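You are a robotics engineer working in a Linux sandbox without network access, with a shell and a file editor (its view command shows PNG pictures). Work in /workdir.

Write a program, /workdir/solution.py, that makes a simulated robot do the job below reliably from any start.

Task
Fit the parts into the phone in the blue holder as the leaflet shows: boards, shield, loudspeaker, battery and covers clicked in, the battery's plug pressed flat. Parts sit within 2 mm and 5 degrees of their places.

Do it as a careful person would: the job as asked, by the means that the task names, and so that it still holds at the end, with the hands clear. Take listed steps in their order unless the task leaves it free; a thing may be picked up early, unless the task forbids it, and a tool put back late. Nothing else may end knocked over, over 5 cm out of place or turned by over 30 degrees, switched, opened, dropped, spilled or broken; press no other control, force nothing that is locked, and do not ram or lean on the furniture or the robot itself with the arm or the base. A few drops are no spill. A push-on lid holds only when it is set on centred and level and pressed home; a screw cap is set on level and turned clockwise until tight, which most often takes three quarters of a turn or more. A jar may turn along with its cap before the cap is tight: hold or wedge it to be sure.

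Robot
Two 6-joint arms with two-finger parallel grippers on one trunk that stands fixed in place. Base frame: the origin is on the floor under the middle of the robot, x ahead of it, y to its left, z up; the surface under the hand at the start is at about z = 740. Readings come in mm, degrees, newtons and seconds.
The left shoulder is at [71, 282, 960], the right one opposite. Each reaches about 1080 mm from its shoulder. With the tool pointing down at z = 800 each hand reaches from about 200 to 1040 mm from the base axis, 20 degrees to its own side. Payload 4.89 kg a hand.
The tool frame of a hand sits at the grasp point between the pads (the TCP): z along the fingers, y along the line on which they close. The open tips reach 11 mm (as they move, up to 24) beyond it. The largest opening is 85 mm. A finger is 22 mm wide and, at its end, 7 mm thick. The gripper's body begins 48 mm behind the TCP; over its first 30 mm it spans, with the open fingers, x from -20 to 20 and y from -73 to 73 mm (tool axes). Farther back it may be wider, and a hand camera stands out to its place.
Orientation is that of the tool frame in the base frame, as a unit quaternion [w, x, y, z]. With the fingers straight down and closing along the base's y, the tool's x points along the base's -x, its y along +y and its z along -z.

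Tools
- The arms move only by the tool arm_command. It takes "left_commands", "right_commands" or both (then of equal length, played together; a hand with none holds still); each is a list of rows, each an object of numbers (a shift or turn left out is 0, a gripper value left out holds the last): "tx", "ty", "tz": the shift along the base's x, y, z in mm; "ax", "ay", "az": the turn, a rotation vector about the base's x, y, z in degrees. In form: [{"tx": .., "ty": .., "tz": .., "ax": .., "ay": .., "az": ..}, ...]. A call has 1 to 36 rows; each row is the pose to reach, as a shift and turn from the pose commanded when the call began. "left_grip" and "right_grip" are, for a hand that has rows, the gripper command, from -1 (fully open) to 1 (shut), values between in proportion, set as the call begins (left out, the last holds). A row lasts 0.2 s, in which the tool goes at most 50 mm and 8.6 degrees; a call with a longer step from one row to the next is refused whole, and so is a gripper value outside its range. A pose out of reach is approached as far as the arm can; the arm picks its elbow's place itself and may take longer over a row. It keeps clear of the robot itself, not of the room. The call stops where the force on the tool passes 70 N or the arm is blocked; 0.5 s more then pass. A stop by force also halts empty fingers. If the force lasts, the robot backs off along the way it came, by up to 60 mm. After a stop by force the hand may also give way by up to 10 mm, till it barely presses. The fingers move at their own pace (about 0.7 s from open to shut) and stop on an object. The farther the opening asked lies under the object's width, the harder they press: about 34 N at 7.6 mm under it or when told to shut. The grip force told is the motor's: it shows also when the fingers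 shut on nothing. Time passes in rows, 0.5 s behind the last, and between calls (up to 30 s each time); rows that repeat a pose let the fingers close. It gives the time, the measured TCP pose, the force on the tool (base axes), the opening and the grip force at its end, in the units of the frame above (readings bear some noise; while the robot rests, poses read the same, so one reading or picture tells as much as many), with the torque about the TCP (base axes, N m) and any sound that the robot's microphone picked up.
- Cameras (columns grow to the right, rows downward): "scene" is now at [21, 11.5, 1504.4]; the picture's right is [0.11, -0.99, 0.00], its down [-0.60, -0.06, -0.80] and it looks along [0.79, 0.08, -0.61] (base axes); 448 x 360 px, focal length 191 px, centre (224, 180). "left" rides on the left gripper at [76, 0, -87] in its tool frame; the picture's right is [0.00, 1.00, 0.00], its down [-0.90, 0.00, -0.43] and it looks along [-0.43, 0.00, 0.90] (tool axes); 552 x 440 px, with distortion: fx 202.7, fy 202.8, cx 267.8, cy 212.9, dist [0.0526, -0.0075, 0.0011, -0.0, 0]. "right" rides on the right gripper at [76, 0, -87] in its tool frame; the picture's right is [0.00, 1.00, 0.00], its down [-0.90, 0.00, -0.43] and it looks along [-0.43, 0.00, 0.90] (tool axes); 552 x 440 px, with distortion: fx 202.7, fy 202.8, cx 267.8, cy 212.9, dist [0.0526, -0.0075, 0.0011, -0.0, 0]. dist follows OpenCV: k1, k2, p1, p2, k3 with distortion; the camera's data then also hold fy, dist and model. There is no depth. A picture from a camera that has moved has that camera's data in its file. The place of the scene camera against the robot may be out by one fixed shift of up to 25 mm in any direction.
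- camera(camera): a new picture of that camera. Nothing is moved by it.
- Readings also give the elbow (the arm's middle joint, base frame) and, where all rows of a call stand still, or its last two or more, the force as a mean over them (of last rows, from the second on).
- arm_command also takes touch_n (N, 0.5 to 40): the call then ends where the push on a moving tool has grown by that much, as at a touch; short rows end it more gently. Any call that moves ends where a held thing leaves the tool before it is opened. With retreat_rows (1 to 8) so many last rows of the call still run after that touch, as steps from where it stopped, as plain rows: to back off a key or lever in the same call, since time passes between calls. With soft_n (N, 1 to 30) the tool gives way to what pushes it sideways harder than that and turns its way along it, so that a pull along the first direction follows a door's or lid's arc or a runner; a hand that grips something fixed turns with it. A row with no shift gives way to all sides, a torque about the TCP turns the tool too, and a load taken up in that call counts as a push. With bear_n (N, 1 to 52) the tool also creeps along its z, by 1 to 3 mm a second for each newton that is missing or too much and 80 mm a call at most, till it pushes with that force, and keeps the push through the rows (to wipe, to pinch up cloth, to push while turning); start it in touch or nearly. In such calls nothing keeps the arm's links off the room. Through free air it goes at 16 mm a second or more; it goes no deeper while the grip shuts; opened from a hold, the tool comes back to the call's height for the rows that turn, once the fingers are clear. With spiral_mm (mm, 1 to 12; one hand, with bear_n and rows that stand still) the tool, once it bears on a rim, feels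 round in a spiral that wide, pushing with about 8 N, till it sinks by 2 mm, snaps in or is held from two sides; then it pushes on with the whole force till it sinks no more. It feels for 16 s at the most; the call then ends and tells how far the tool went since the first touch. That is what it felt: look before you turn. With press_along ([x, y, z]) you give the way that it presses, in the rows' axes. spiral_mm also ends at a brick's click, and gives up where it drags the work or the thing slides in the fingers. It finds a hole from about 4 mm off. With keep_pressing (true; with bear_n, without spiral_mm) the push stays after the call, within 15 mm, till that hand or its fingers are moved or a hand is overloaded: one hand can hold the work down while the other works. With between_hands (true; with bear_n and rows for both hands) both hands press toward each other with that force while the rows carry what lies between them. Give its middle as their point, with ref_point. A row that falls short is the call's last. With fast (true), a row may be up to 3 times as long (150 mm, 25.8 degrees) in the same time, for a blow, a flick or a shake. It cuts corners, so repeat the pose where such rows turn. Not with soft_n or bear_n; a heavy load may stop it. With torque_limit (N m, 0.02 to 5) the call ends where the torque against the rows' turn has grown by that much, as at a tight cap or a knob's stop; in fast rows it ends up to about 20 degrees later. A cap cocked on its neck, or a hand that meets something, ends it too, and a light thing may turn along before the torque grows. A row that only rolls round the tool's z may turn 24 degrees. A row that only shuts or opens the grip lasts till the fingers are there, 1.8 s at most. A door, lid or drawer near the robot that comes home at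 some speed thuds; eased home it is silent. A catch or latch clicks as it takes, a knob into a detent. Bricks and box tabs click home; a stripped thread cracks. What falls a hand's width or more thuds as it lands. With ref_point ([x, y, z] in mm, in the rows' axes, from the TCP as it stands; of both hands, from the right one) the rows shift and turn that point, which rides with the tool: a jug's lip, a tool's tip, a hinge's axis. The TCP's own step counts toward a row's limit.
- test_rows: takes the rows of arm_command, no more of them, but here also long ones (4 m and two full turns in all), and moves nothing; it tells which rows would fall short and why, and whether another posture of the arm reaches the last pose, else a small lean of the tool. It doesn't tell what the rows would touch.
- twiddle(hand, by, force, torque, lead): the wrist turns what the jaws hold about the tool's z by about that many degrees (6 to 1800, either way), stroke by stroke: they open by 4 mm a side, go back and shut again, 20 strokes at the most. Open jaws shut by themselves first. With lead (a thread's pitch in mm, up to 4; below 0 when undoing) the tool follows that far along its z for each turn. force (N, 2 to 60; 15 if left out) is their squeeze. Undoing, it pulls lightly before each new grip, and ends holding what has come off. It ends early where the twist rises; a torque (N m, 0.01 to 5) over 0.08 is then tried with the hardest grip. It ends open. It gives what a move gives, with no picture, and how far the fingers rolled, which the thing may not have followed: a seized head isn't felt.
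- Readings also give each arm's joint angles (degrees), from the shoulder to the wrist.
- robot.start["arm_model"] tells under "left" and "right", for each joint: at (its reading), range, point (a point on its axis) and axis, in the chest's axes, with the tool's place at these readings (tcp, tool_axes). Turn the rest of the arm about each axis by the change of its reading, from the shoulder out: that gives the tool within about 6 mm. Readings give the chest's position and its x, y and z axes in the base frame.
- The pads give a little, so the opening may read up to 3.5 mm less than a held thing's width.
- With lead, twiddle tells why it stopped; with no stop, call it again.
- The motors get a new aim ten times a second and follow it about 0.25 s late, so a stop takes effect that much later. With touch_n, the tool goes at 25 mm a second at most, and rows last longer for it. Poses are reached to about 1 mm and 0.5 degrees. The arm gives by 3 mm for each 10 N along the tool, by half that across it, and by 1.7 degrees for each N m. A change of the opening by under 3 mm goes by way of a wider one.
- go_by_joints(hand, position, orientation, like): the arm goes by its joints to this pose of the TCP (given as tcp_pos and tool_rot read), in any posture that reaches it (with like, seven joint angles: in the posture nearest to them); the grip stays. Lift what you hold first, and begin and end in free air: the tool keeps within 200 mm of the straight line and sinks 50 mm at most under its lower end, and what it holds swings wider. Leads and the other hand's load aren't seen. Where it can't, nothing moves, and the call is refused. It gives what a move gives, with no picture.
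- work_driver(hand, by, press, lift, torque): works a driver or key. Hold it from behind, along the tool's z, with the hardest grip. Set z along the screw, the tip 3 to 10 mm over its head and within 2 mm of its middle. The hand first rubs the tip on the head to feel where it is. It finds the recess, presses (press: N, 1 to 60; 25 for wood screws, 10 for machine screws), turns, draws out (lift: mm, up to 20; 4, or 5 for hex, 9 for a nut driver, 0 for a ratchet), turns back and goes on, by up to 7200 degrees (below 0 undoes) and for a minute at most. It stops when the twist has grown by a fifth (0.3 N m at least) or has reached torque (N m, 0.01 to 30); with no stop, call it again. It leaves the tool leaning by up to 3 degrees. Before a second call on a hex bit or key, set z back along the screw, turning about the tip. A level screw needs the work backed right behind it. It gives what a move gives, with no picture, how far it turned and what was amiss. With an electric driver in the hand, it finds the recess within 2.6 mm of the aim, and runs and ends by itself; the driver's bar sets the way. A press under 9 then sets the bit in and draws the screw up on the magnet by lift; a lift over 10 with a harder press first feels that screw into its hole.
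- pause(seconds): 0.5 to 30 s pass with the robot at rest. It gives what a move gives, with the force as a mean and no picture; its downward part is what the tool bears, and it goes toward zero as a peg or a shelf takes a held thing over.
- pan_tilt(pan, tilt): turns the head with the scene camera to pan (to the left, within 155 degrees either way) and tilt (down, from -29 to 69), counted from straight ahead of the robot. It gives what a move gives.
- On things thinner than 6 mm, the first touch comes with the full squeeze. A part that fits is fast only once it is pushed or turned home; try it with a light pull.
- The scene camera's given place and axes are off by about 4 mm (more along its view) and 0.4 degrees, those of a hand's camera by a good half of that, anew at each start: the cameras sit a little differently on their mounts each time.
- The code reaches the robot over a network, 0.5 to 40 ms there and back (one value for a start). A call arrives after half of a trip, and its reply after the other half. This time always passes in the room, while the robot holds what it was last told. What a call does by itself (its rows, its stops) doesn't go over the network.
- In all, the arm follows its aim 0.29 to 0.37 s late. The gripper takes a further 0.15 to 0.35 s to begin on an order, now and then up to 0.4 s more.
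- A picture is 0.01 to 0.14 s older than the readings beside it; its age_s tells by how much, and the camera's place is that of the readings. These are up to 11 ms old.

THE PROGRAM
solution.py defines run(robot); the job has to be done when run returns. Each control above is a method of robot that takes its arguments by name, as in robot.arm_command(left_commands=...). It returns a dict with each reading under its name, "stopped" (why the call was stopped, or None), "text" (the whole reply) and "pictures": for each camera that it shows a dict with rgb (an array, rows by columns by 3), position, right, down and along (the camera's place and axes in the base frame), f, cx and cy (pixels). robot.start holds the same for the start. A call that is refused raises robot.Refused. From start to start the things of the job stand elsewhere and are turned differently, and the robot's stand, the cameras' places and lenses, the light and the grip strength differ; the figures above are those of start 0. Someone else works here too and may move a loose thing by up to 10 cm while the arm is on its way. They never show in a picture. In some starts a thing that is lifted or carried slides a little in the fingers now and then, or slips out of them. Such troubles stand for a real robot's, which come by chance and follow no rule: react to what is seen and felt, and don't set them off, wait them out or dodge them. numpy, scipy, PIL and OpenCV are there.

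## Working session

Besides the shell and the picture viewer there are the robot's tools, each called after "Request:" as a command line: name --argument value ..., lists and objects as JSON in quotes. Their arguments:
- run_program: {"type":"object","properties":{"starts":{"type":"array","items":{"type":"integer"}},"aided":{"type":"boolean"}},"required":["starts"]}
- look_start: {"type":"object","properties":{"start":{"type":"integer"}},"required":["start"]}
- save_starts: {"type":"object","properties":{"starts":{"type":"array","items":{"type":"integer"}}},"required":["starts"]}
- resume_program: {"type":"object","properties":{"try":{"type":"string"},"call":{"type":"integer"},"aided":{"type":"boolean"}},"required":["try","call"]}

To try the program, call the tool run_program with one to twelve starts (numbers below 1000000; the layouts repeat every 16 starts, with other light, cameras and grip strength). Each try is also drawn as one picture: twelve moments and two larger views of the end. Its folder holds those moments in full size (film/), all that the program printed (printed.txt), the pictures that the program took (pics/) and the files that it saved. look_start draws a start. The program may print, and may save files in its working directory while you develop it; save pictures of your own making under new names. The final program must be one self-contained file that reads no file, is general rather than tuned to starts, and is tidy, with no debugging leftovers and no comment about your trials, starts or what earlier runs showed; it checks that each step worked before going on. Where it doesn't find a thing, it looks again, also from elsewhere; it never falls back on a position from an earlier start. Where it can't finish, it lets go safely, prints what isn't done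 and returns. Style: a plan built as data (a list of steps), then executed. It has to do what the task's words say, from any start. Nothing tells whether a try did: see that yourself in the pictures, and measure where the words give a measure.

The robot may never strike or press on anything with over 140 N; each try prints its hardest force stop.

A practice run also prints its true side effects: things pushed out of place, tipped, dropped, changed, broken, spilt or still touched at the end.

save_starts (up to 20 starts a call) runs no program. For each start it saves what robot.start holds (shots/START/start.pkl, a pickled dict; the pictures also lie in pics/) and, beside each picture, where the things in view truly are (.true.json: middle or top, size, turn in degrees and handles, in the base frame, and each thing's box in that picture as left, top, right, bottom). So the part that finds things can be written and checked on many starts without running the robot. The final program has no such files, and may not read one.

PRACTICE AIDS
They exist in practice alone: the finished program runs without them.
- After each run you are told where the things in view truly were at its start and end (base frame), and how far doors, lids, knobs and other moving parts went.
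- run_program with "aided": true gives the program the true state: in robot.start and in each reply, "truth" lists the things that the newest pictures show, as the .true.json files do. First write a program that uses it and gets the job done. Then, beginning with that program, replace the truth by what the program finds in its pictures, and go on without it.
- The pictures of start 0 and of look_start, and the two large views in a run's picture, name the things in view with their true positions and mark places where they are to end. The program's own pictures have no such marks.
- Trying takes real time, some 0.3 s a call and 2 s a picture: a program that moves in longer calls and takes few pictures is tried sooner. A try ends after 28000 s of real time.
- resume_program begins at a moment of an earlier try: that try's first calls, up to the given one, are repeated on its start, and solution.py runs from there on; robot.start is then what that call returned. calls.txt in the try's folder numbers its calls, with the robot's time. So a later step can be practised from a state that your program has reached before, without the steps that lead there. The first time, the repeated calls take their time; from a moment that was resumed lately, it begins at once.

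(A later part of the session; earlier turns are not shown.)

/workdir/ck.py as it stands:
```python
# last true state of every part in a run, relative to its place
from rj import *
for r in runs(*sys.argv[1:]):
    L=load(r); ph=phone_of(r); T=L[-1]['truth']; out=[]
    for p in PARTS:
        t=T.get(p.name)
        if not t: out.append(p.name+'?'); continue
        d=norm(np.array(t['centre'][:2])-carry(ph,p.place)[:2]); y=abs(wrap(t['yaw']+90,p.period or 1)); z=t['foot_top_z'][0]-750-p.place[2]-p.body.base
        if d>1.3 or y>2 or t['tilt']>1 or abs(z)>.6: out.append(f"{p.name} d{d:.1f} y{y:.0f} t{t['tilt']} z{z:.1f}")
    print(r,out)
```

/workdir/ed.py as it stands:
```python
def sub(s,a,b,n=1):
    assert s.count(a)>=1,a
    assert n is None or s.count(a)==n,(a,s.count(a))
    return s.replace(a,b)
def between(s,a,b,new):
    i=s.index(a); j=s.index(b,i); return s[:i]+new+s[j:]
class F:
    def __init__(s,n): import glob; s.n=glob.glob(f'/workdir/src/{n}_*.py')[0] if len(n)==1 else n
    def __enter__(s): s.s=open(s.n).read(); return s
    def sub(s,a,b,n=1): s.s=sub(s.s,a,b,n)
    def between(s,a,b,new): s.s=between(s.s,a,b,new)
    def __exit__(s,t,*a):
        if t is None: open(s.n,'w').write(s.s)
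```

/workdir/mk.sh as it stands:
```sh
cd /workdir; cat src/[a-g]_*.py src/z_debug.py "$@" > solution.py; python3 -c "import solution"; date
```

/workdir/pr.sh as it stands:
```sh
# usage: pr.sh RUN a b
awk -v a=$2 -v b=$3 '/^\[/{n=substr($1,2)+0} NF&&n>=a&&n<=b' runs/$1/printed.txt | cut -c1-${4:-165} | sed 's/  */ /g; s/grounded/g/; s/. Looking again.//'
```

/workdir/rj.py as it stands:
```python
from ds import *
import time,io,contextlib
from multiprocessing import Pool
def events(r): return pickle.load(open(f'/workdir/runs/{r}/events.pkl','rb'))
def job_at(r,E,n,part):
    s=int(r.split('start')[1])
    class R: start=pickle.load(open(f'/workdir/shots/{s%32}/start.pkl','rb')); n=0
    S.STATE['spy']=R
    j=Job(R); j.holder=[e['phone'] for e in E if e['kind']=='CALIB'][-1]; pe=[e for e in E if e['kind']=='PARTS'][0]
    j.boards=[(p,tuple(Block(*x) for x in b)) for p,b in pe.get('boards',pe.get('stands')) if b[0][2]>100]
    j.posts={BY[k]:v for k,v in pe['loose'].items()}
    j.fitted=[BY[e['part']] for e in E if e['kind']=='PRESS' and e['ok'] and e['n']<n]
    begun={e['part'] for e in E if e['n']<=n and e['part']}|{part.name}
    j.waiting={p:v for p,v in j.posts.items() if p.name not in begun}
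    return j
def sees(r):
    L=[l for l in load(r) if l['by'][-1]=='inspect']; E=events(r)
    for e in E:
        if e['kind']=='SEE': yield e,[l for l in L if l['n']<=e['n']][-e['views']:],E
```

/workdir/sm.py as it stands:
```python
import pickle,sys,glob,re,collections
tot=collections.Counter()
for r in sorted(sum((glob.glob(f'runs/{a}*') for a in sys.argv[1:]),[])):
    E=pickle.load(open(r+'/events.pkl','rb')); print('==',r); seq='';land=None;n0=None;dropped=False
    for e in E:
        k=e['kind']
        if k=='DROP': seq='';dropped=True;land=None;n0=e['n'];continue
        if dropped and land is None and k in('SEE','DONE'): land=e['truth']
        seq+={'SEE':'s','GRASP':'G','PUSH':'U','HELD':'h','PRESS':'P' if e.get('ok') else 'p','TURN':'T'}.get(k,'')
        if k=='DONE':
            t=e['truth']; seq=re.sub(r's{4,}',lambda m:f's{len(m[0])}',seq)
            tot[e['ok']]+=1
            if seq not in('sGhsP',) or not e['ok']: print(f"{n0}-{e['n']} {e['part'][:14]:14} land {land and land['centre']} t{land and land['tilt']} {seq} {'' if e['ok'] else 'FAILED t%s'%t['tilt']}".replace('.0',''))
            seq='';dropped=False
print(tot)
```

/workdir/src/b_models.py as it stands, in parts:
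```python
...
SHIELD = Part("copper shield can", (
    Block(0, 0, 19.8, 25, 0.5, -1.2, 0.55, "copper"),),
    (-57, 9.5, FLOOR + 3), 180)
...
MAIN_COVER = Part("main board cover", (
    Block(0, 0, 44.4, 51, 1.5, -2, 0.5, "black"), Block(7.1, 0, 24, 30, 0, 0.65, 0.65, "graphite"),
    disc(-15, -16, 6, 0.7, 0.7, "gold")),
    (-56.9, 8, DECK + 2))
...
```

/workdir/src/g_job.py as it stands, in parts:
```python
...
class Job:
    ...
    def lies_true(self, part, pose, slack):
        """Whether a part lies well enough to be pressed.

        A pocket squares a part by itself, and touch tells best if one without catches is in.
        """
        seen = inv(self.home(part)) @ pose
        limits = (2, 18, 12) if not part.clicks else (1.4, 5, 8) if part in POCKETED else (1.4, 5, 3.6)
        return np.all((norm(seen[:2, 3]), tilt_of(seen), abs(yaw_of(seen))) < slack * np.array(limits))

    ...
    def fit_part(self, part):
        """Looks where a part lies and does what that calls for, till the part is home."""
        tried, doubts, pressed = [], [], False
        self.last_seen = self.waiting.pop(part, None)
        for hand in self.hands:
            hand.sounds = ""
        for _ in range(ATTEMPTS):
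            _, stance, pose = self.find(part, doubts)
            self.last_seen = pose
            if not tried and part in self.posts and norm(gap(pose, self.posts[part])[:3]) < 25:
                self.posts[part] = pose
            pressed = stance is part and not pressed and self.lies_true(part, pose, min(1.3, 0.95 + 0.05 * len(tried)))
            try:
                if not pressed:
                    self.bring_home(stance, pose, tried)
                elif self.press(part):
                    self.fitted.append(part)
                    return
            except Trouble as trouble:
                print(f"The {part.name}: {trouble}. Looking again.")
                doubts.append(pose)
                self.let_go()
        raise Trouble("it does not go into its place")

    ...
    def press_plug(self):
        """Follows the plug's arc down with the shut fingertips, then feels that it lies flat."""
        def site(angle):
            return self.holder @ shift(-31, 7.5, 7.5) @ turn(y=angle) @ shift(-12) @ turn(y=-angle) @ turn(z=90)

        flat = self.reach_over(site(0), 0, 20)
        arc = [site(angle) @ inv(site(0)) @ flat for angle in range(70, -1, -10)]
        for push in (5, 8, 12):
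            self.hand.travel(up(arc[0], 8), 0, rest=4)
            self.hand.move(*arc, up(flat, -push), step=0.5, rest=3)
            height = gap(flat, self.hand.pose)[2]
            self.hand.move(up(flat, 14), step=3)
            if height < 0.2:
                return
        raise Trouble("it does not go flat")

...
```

Request:
run_program --starts '[16,19,21,26,29,31]' --aided true

```text
start 16: the program ran to its end; ended at 636 s after 398 calls; force stops 0; side effects: none; picture: runs/023_start16/film.png
truly, at the start (base frame, mm): main camera middle [699.0, 189.0, 755.0], turned -93.0 degrees; wide camera middle [768.0, 240.0, 755.0], turned -107.0 degrees; front camera middle [690.0, 131.0, 754.0], turned -95.0 degrees; earpiece middle [709.0, 250.0, 754.0], turned -104.0 degrees; main board middle [759.0, 183.0, 754.0], turned -96.0 degrees; copper shield can middle [749.0, 122.0, 752.0], turned -103.0 degrees; charging board middle [870.0, -320.0, 754.0], turned -98.0 degrees; loudspeaker box middle [883.0, -267.0, 754.0], turned -109.0 degrees; yellow-edged phone battery middle [777.0, -280.0, 754.0], turned -101.0 degrees; main board cover middle [834.0, 197.0, 752.0], turned -102.0 degrees; white antenna cover middle [857.0, -377.0, 752.0], turned -99.0 degrees; knurled ring nut middle [670.0, 365.0, 747.0], turned -90.0 degrees; steel heater tube middle [745.0, 355.0, 789.0], turned -90.0 degrees; new heater middle [805.0, 355.0, 782.0], turned -90.0 degrees; heater stand middle [805.0, 355.0, 753.0], turned -90.0 degrees; small parts board middle [770.0, 177.0, 746.0], turned -99.0 degrees
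truly, at the end (base frame, mm): main camera middle [789.0, 20.0, 756.0], turned -90.0 degrees; wide camera middle [789.0, 1.0, 756.0], turned -92.0 degrees; front camera middle [840.0, 25.0, 755.0], turned -90.0 degrees; earpiece middle [818.0, 26.0, 755.0], turned -90.0 degrees; vibration motor middle [842.0, -116.0, 755.0], turned -118.0 degrees; main board middle [759.0, 183.0, 754.0], turned -96.0 degrees; copper shield can middle [749.0, 122.0, 752.0], turned -103.0 degrees; charging board middle [870.0, -320.0, 754.0], turned -98.0 degrees; loudspeaker box middle [883.0, -267.0, 754.0], turned -109.0 degrees; yellow-edged phone battery middle [815.0, -59.0, 755.0], turned -90.0 degrees; main board cover middle [834.0, 197.0, 752.0], turned -102.0 degrees; knurled ring nut middle [670.0, 365.0, 747.0], turned -90.0 degrees; steel heater tube middle [745.0, 355.0, 789.0], turned -90.0 degrees; heater stand middle [805.0, 355.0, 753.0], turned -90.0 degrees; battery parts board middle [826.0, -310.0, 746.0], turned -103.0 degrees; purple cloth middle [835.0, -628.0, 761.0], its own corners [[761.0, -582.0, 747.0], [826.0, -646.0, 740.0], [792.0, -677.0, 758.0], [861.0, -537.0, 742.0]], 24% lying open
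truly, parts that move: battery ribbon plug turns from 0 (shut) to 70 (open) degrees: 45 at the start, -2 to 45 on the way, -2 at the end

start 19: the program ran to its end; ended at 1178 s after 643 calls; force stops 0; side effects: none; picture: runs/023_start19/film.png
truly, at the start (base frame, mm): main camera middle [753.0, 135.0, 755.0], turned -83.0 degrees; wide camera middle [812.0, 198.0, 755.0], turned -97.0 degrees; earpiece middle [752.0, 196.0, 754.0], turned -94.0 degrees; main board middle [813.0, 140.0, 754.0], turned -86.0 degrees; copper shield can middle [815.0, 78.0, 752.0], turned -93.0 degrees; charging board middle [971.0, -359.0, 754.0], turned -85.0 degrees; loudspeaker box middle [971.0, -304.0, 754.0], turned -96.0 degrees; yellow-edged phone battery middle [871.0, -340.0, 754.0], turned -88.0 degrees; main board cover middle [885.0, 168.0, 752.0], turned -92.0 degrees; white antenna cover middle [970.0, -417.0, 752.0], turned -86.0 degrees; knurled ring nut middle [770.0, 315.0, 747.0], turned -90.0 degrees; steel heater tube middle [845.0, 305.0, 789.0], turned -90.0 degrees; small parts board middle [825.0, 136.0, 746.0], turned -89.0 degrees
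truly, at the end (base frame, mm): main camera middle [890.0, -31.0, 756.0], turned -90.0 degrees; wide camera middle [889.0, -49.0, 756.0], turned -91.0 degrees; front camera middle [939.0, -25.0, 755.0], turned -90.0 degrees; earpiece middle [918.0, -25.0, 755.0], turned 90.0 degrees; vibration motor middle [942.0, -166.0, 755.0], turned -119.0 degrees; main board middle [813.0, 140.0, 754.0], turned -86.0 degrees; copper shield can middle [815.0, 78.0, 752.0], turned -93.0 degrees; yellow-edged phone battery middle [915.0, -109.0, 755.0], turned -90.0 degrees; main board cover middle [885.0, 167.0, 752.0], turned -92.0 degrees; knurled ring nut middle [770.0, 315.0, 747.0], turned -90.0 degrees; steel heater tube middle [845.0, 305.0, 789.0], turned -90.0 degrees
truly, parts that move: battery ribbon plug turns from 0 (shut) to 70 (open) degrees: 45 at the start, -2 to 45 on the way, -2 at the end

start 21: the program ran to its end; ended at 720 s after 431 calls; force stops 0; side effects: none; picture: runs/023_start21/film.png
truly, at the start (base frame, mm): main camera middle [798.0, 200.0, 755.0], turned -84.0 degrees; wide camera middle [858.0, 262.0, 755.0], turned -98.0 degrees; earpiece middle [798.0, 262.0, 754.0], turned -95.0 degrees; main board middle [858.0, 204.0, 754.0], turned -87.0 degrees; copper shield can middle [858.0, 142.0, 752.0], turned -94.0 degrees; charging board middle [975.0, -271.0, 754.0], turned -64.0 degrees; loudspeaker box middle [955.0, -220.0, 754.0], turned -75.0 degrees; yellow-edged phone battery middle [875.0, -291.0, 754.0], turned -67.0 degrees; main board cover middle [930.0, 229.0, 752.0], turned -93.0 degrees; white antenna cover middle [996.0, -326.0, 752.0], turned -65.0 degrees; knurled ring nut middle [820.0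, 365.0, 747.0], turned -90.0 degrees; steel heater tube middle [895.0, 355.0, 789.0], turned -90.0 degrees; small parts board middle [870.0, 200.0, 746.0], turned -90.0 degrees; new heater middle [955.0, 355.0, 782.0], turned -90.0 degrees; heater stand middle [955.0, 355.0, 753.0], turned -90.0 degrees; burnt heater middle [1015.0, 355.0, 782.0], turned -90.0 degrees
truly, at the end (base frame, mm): main camera middle [939.0, 20.0, 756.0], turned -90.0 degrees; wide camera middle [939.0, 1.0, 756.0], turned -90.0 degrees; front camera middle [989.0, 25.0, 755.0], turned -90.0 degrees; earpiece middle [968.0, 25.0, 755.0], turned -90.0 degrees; vibration motor middle [992.0, -116.0, 755.0], turned -123.0 degrees; main board middle [858.0, 204.0, 754.0], turned -87.0 degrees; copper shield can middle [858.0, 142.0, 752.0], turned -94.0 degrees; yellow-edged phone battery middle [965.0, -59.0, 755.0], turned -90.0 degrees; main board cover middle [930.0, 229.0, 752.0], turned -93.0 degrees; knurled ring nut middle [820.0, 365.0, 747.0], turned -90.0 degrees; steel heater tube middle [895.0, 355.0, 789.0], turned -90.0 degrees
truly, parts that move: battery ribbon plug turns from 0 (shut) to 70 (open) degrees: 45 at the start, -2 to 45 on the way, -2 at the end

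start 26: the program ran to its end; ended at 724 s after 436 calls; force stops 0; side effects: none; picture: runs/023_start26/film.png
truly, at the start (base frame, mm): main camera middle [769.0, 143.0, 755.0], turned -86.0 degrees; wide camera middle [831.0, 203.0, 755.0], turned -100.0 degrees; front camera middle [768.0, 85.0, 754.0], turned -88.0 degrees; earpiece middle [771.0, 205.0, 754.0], turned -97.0 degrees; main board middle [829.0, 145.0, 754.0], turned -89.0 degrees; copper shield can middle [828.0, 83.0, 752.0], turned -96.0 degrees; charging board middle [861.0, -338.0, 754.0], turned -74.0 degrees; loudspeaker box middle [850.0, -284.0, 754.0], turned -85.0 degrees; yellow-edged phone battery middle [759.0, -339.0, 754.0], turned -77.0 degrees; main board cover middle [902.0, 169.0, 752.0], turned -95.0 degrees; white antenna cover middle [872.0, -395.0, 752.0], turned -75.0 degrees; knurled ring nut middle [720.0, 315.0, 747.0], turned -90.0 degrees; steel heater tube middle [795.0, 305.0, 789.0], turned -90.0 degrees; battery parts board middle [816.0, -347.0, 746.0], turned -79.0 degrees; small parts board middle [841.0, 141.0, 746.0], turned -92.0 degrees; new heater middle [855.0, 305.0, 782.0], turned -90.0 degrees
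truly, at the end (base frame, mm): main camera middle [839.0, -30.0, 756.0], turned -90.0 degrees; wide camera middle [839.0, -49.0, 756.0], turned -90.0 degrees; front camera middle [889.0, -26.0, 755.0], turned -90.0 degrees; earpiece middle [868.0, -25.0, 755.0], turned -90.0 degrees; vibration motor middle [892.0, -166.0, 755.0], turned -123.0 degrees; main board middle [829.0, 145.0, 754.0], turned -89.0 degrees; copper shield can middle [828.0, 83.0, 752.0], turned -96.0 degrees; charging board middle [861.0, -338.0, 754.0], turned -74.0 degrees; loudspeaker box middle [850.0, -284.0, 754.0], turned -85.0 degrees; yellow-edged phone battery middle [865.0, -109.0, 755.0], turned -90.0 degrees; main board cover middle [902.0, 169.0, 752.0], turned -95.0 degrees; knurled ring nut middle [720.0, 315.0, 747.0], turned -90.0 degrees; steel heater tube middle [795.0, 305.0, 789.0], turned -90.0 degrees; battery parts board middle [816.0, -347.0, 746.0], turned -79.0 degrees; new heater middle [855.0, 305.0, 782.0], turned -90.0 degrees; heater stand middle [855.0, 305.0, 753.0], turned -90.0 degrees
truly, parts that move: battery ribbon plug turns from 0 (shut) to 70 (open) degrees: 45 at the start, -2 to 45 on the way, 0.1 at the end

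start 29: the program ran to its end; ended at 901 s after 531 calls; force stops 0; side effects: none; picture: runs/023_start29/film.png
truly, at the start (base frame, mm): main camera middle [619.0, 261.0, 755.0], turned -103.0 degrees; wide camera middle [696.0, 300.0, 755.0], turned -117.0 degrees; front camera middle [601.0, 206.0, 754.0], turned -105.0 degrees; earpiece middle [639.0, 320.0, 754.0], turned -114.0 degrees; vibration motor middle [729.0, 171.0, 754.0], turned -109.0 degrees; main board middle [678.0, 245.0, 754.0], turned -106.0 degrees; copper shield can middle [658.0, 187.0, 752.0], turned -113.0 degrees; charging board middle [751.0, -238.0, 754.0], turned -83.0 degrees; loudspeaker box middle [749.0, -183.0, 754.0], turned -94.0 degrees; yellow-edged phone battery middle [651.0, -223.0, 754.0], turned -86.0 degrees; main board cover middle [754.0, 247.0, 752.0], turned -112.0 degrees; white antenna cover middle [754.0, -296.0, 752.0], turned -84.0 degrees; battery ribbon plug middle [655.0, -175.0, 761.0], turned to 45.0 degrees (shut 0.0, open 70.0); steel heater tube middle [695.0, 405.0, 789.0], turned -90.0 degrees; battery parts board middle [706.0, -239.0, 746.0], turned -88.0 degrees; new heater middle [755.0, 405.0, 782.0], turned -90.0 degrees
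truly, at the end (base frame, mm): main camera middle [739.0, 70.0, 756.0], turned -90.0 degrees; wide camera middle [739.0, 51.0, 756.0], turned -90.0 degrees; front camera middle [790.0, 74.0, 755.0], turned -90.0 degrees; earpiece middle [768.0, 75.0, 755.0], turned -90.0 degrees; vibration motor middle [792.0, -67.0, 755.0], turned -97.0 degrees; main board middle [678.0, 245.0, 754.0], turned -106.0 degrees; charging board middle [751.0, -238.0, 754.0], turned -83.0 degrees; loudspeaker box middle [749.0, -183.0, 754.0], turned -94.0 degrees; yellow-edged phone battery middle [765.0, -9.0, 755.0], turned -90.0 degrees; main board cover middle [754.0, 247.0, 752.0], turned -112.0 degrees; white antenna cover middle [754.0, -296.0, 752.0], turned -84.0 degrees; steel heater tube middle [695.0, 405.0, 789.0], turned -90.0 degrees; knurled ring nut middle [620.0, 415.0, 747.0], turned -90.0 degrees; heater stand middle [755.0, 405.0, 753.0], turned -90.0 degrees; small parts board middle [688.0, 238.0, 746.0], turned -109.0 degrees; battery parts board middle [706.0, -239.0, 746.0], turned -88.0 degrees
truly, parts that move: battery ribbon plug turns from 0 (shut) to 70 (open) degrees: 45 at the start, -2 to 45 on the way, -2 at the end

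start 31: the program ran to its end; ended at 698 s after 425 calls; force stops 0; side effects: none; picture: runs/023_start31/film.png
truly, at the start (base frame, mm): main camera middle [730.0, 223.0, 755.0], turned -82.0 degrees; wide camera middle [788.0, 288.0, 755.0], turned -96.0 degrees; earpiece middle [728.0, 285.0, 754.0], turned -93.0 degrees; main board middle [790.0, 230.0, 754.0], turned -85.0 degrees; copper shield can middle [792.0, 168.0, 752.0], turned -92.0 degrees; charging board middle [800.0, -263.0, 754.0], turned -91.0 degrees; loudspeaker box middle [805.0, -208.0, 754.0], turned -102.0 degrees; yellow-edged phone battery middle [702.0, -234.0, 754.0], turned -94.0 degrees; main board cover middle [861.0, 258.0, 752.0], turned -91.0 degrees; white antenna cover middle [793.0, -320.0, 752.0], turned -92.0 degrees; steel heater tube middle [745.0, 405.0, 789.0], turned -90.0 degrees; knurled ring nut middle [670.0, 415.0, 747.0], turned -90.0 degrees; new heater middle [805.0, 405.0, 782.0], turned -90.0 degrees; heater stand middle [805.0, 405.0, 753.0], turned -90.0 degrees; small parts board middle [802.0, 226.0, 746.0], turned -88.0 degrees; burnt heater middle [865.0, 405.0, 782.0], turned -90.0 degrees
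truly, at the end (base frame, mm): main camera middle [789.0, 70.0, 756.0], turned -90.0 degrees; wide camera middle [790.0, 51.0, 756.0], turned -90.0 degrees; front camera middle [839.0, 75.0, 755.0], turned -90.0 degrees; earpiece middle [818.0, 76.0, 755.0], turned -90.0 degrees; vibration motor middle [842.0, -66.0, 755.0], turned -82.0 degrees; main board middle [790.0, 230.0, 754.0], turned -85.0 degrees; charging board middle [800.0, -263.0, 754.0], turned -91.0 degrees; loudspeaker box middle [805.0, -208.0, 754.0], turned -102.0 degrees; yellow-edged phone battery middle [815.0, -9.0, 755.0], turned -90.0 degrees; main board cover middle [861.0, 258.0, 752.0], turned -91.0 degrees; knurled ring nut middle [670.0, 415.0, 747.0], turned -90.0 degrees; steel heater tube middle [745.0, 405.0, 789.0], turned -90.0 degrees; heater stand middle [805.0, 405.0, 753.0], turned -90.0 degrees; battery parts board middle [755.0, -258.0, 746.0], turned -96.0 degrees; purple cloth middle [835.0, -578.0, 761.0], its own corners [[761.0, -532.0, 747.0], [826.0, -596.0, 740.0], [792.0, -627.0, 758.0], [861.0, -487.0, 742.0]], 24% lying open; small parts board middle [802.0, 226.0, 746.0], turned -88.0 degrees
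truly, parts that move: battery ribbon plug turns from 0 (shut) to 70 (open) degrees: 45 at the start, -2 to 45 on the way, -2 at the end
```

```bash
cd /workdir && python3 sm.py 023 | grep -v "t0 sP *$"; grep -a -E "thud|Looking again|Could not|Trace" runs/023_*/printed.txt | cut -c10-150 | sed 's/.printed.txt//; s/  */ /g'
```

```text
== runs/023_start16
== runs/023_start19
168-413 earpiece       land [918, -24, 755] t180 s47 FAILED t180
== runs/023_start21
99-113 front camera   land [989, 25, 755] t0 ssP 
118-133 front camera   land [989, 25, 755] t0 ssP 
185-205 earpiece       land [968, 26, 755] t0 sUsP 
== runs/023_start26
== runs/023_start29
196-295 earpiece       land [768, 76, 756] t31 sUsUsUsUsUsUspsUsP 
== runs/023_start31
104-124 front camera   land [840, 75, 755] t0 sUsP 
159-179 earpiece       land [817, 76, 756] t23 sUsP 
Counter({True: 59, False: 1})
start16: # 395 ['heard: thud']
start19:The earpiece: it lies where the fingers cannot get at it. Looking again.
start19:The earpiece: it lies where the fingers cannot get at it. Looking again.
start19:The earpiece: it lies where the fingers cannot get at it. Looking again.
start19:The earpiece: it lies where the fingers cannot get at it. Looking again.
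start19:The earpiece: it lies where the fingers cannot get at it. Looking again.
start19:The earpiece: it lies where the fingers cannot get at it. Looking again.
start19:The earpiece: it lies where the fingers cannot get at it. Looking again.
start19:The earpiece: it lies where the fingers cannot get at it. Looking again.
start19:The earpiece: it lies where the fingers cannot get at it. Looking again.
start19:The earpiece: it lies where the fingers cannot get at it. Looking again.
start19: # 640 ['heard: thud']
start21: # 428 ['heard: thud']
start26: # 433 ['heard: thud']
start29:The earpiece: stopped in row 19 (left hand): the held thing left the tool. Looking again.
start29: # 528 ['heard: thud']
start31: # 422 ['heard: thud']
```

```bash
cd /workdir && sh pr.sh 023_start29 135 296 150; sh pr.sh 023_start31 100 180 150; sh pr.sh 023_start21 99 205 150 | grep -v -E "HELD|SUNK|GRASP"
```

```text
[149] SEE earpiece 0.33 u2 [632.6 80.1 740. ] -89.5 tilt 0 T[632, 80, 742] -90 tilt 0 [740, 744]
[149] GRASP earpiece left lean 10 head 0 cost 0.5 g True span 7 home
[157] HELD earpiece [ 0.4 0. -0.07] w 7.4 F 14.2 T[633, 81, 765] -90 tilt 1 [763, 767]
[159] SUNK earpiece -0.03 match 0.92
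[171] SEE earpiece 0.55 u2 off [-0.2 -0.2 0. -0.2 0. ] T[767, 75, 755] -89 tilt 0 [753, 757]
[176] PRESS earpiece True 
[181] DROP earpiece tip 180 3.1
[186] SEE earpiece 0.58 u2 off [-0.5 -0.1 0. -0.2 0. ] T[768, 76, 755] -90 tilt 0 [753, 757]
[191] PRESS earpiece True 
[191] DONE earpiece calls 10 T[768, 75, 755] -90 tilt 0 [753, 757]
[196] DROP earpiece tip 0 3.9
[201] SEE earpiece 0.48 u2 off [-0.7 0.4 1.5 0.5 21.6] T[768, 76, 756] -90 tilt 31 [753, 760]
[201] PUSH earpiece left lean 6 head 90 cost -0.3 g True way [-4.5 -0. 0. ]
[211] SEE earpiece 0.52 u2 off [-0.7 0.5 1.3 1. 23. ] T[768, 76, 756] -90 tilt 31 [753, 760]
[211] PUSH earpiece left lean 18 head 90 cost -0.1 g True way [-4.5 -0. 0. ]
[221] SEE earpiece 0.53 u2 off [-1.3 -0.1 1.5 -0.5 21.7] T[768, 76, 756] -90 tilt 31 [753, 760]
[221] PUSH earpiece left lean 12 head -90 cost 0.1 g True way [4.5 0. 0. ]
[232] SEE earpiece 0.55 u2 off [-1.3 0.3 1. 0.7 21.5] T[768, 76, 756] -90 tilt 31 [753, 760]
[232] PUSH earpiece left lean 18 head 90 cost 1.7 g True way [3. 0. 0.]
[248] SEE earpiece 0.52 u2 off [-1.4 0.2 1.2 0.8 22.8] T[768, 76, 756] -90 tilt 30 [753, 760]
[248] PUSH earpiece left lean 6 head -90 cost 1.1 g True way [-4.5 -0. 0. ]
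[258] SEE earpiece 0.52 u2 off [-1. 0.4 1.6 -1. 22.7] T[768, 76, 756] -90 tilt 30 [753, 760]
[258] PUSH earpiece left lean 18 head -90 cost 1.6 g True way [-4.5 -0. 0. ]
[268] SEE earpiece 0.54 u2 off [-0.8 0.9 1. -0.1 22. ] T[768, 76, 756] -90 tilt 30 [753, 760]
[274] PRESS earpiece False 
[279] SEE earpiece 0.54 u2 off [-0.1 0.6 0. -1.4 0. ] T[768, 75, 755] -90 tilt 0 [753, 757]
[279] PUSH earpiece left lean 0 head -90 cost 0.1 g True way [-0. 4.5 0. ]
[290] SEE earpiece 0.54 u2 off [ 0.6 0.7 0. -0.6 0. ] T[768, 75, 755] -90 tilt 0 [753, 757]
[295] PRESS earpiece True 
[295] DONE earpiece calls 99 T[768, 75, 755] -90 tilt 0 [753, 757]
[104] DROP front camera tip 0 3.7
[109] SEE front camera 0.31 u2 off [-1.5 1.3 0.4 5.5 15.9] T[840, 75, 755] -90 tilt 0 [753, 757]
[109] PUSH front camera left lean 42 head 0 cost 0.5 g True way [-4.5 -0.01 0. ]
[119] SEE front camera 0.29 u2 off [-0.6 -0.8 0. 4.1 0. ] T[839, 75, 755] -90 tilt 0 [753, 757]
[124] PRESS front camera True 
[124] DONE front camera calls 20 T[838, 75, 755] -90 tilt 0 [753, 757]
[129] SEE earpiece 0.46 u2 [728. 285.6 752. ] -93.3 tilt 0 T[728, 285, 754] -93 tilt 0 [752, 756]
[129] GRASP earpiece left lean 0 head -3 cost 0.0 g False span 7 home
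[136] HELD earpiece [-0.18 0. -0. ] w 6.7 F 7.6 T[728, 286, 766] -93 tilt 0 [764, 768]
[138] SUNK earpiece 0.17 match 0.58
[149] SEE earpiece 0.54 u2 off [ 0.1 -0.6 0. -0.3 0. ] T[818, 75, 755] -90 tilt 0 [753, 757]
[154] PRESS earpiece True 
[159] DROP earpiece tip 0 2.5
[164] SEE earpiece 0.50 u2 off [-1.1 -0.6 1.1 0.2 21.6] T[817, 76, 756] -90 tilt 23 [753, 759]
[164] PUSH earpiece left lean 12 head -90 cost -0.4 g True way [4.5 0.01 0. ]
[174] SEE earpiece 0.57 u2 off [-0.2 -0.5 0. -0.1 0. ] T[817, 76, 755] -90 tilt 0 [753, 757]
[179] PRESS earpiece True 
[179] DONE earpiece calls 20 T[818, 76, 755] -91 tilt 0 [753, 757]
[99] DROP front camera tip 0 4.0
[104] SEE front camera 0.06 u2 off [-0.5 -0.7 0. 0.4 0. ] T[989, 25, 755] -90 tilt 0 [753, 757]
[108] SEE front camera 0.19 u4 off [-0.5 -0.3 0. -0.1 0. ] T[989, 25, 755] -90 tilt 0 [753, 757]
[113] PRESS front camera True 
[113] DONE front camera calls 14 T[989, 25, 755] -90 tilt 0 [753, 757]
[118] DROP front camera tip 0 2.4
[123] SEE front camera 0.06 u2 off [-0.6 -0.8 0. -5. 0. ] T[989, 25, 755] -90 tilt 0 [753, 757]
[127] SEE front camera 0.19 u4 off [-0.7 -0.7 0. -4.2 0. ] T[989, 25, 755] -90 tilt 0 [753, 757]
[133] PRESS front camera True 
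[133] DONE front camera calls 15 T[989, 25, 755] -90 tilt 0 [753, 757]
[138] SEE earpiece 0.42 u2 [797.8 261.7 752. ] -95.4 tilt 0 T[798, 262, 754] -95 tilt 0 [752, 756]
[159] SEE earpiece 0.44 u2 off [-0.1 -0.5 0. -1.4 0. ] T[968, 26, 755] -91 tilt 0 [753, 757]
[164] PRESS earpiece True 
[170] DROP earpiece tip 0 3.8
[175] SEE earpiece 0.46 u2 off [-0.4 -0.7 0. 0.3 0. ] T[968, 26, 755] -90 tilt 0 [753, 757]
[180] PRESS earpiece True 
[180] DONE earpiece calls 10 T[968, 26, 755] -90 tilt 0 [753, 757]
[185] DROP earpiece tip 180 3.0
[190] SEE earpiece 0.46 u2 off [-0.4 -3.3 2.5 0.3 0. ] T[968, 26, 755] -90 tilt 0 [753, 757]
[190] PUSH earpiece left lean 42 head -0 cost -2.1 g True way [ 7.5 -0.01 0. ]
[200] SEE earpiece 0.50 u2 off [-0.3 -0.3 0. -0.4 0. ] T[968, 26, 755] -90 tilt 0 [753, 757]
[205] PRESS earpiece True 
[205] DONE earpiece calls 20 T[968, 26, 755] -90 tilt 0 [753, 757]
```

```bash
cd /workdir && python3 - <<'E'
from ed import *
with F('g') as f:
    f.sub("limits = (2, 18, 12) if","limits = (2, 35, 12) if")
    f.sub("step=0.5, rest=3)","step=1.2, rest=3)")
    f.sub("tried, doubts, pressed = [], [], False","tried, doubts, presses = [], [], 0")
    f.sub('''            pressed = stance is part and not pressed and self.lies_true(part, pose, min(1.3, 0.95 + 0.05 * len(tried)))
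            try:
                if not pressed:
''','''            slack = (min(1.3, 0.95 + 0.05 * len(tried)), 0.45, 0)[presses]
            presses = presses + 1 if stance is part and self.lies_true(part, pose, slack) else 0
            try:
                if not presses:
''')
with F('ck.py') as f:
    f.sub("if d>1.3 or y>2 or t['tilt']>1 or abs(z)>.6:","if d>1.5 or y>2 or t['tilt']>1 or abs(z)>(1.6 if p in (SHIELD,MAIN_COVER) else .6):")
E
cat > nom.sh <<'E'
cd /workdir; grep -a -E "PUSH|spare|Looking again|Could not|PRESS.*False|Trace|out of reach" runs/$1_*/printed.txt | cut -c10-150 | sed 's/.printed.txt//; s/  */ /g; s/. Looking again.//; s/stopped in row.*hand)//'; grep -a -l "All parts" runs/$1_*/printed.txt | wc -l;  grep -a -o "wrong \['.*" runs/$1_*/printed.txt; python3 ck.py $1 | grep -v '\[\]'; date
E
sh mk.sh
```

```text
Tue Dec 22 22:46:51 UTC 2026
```

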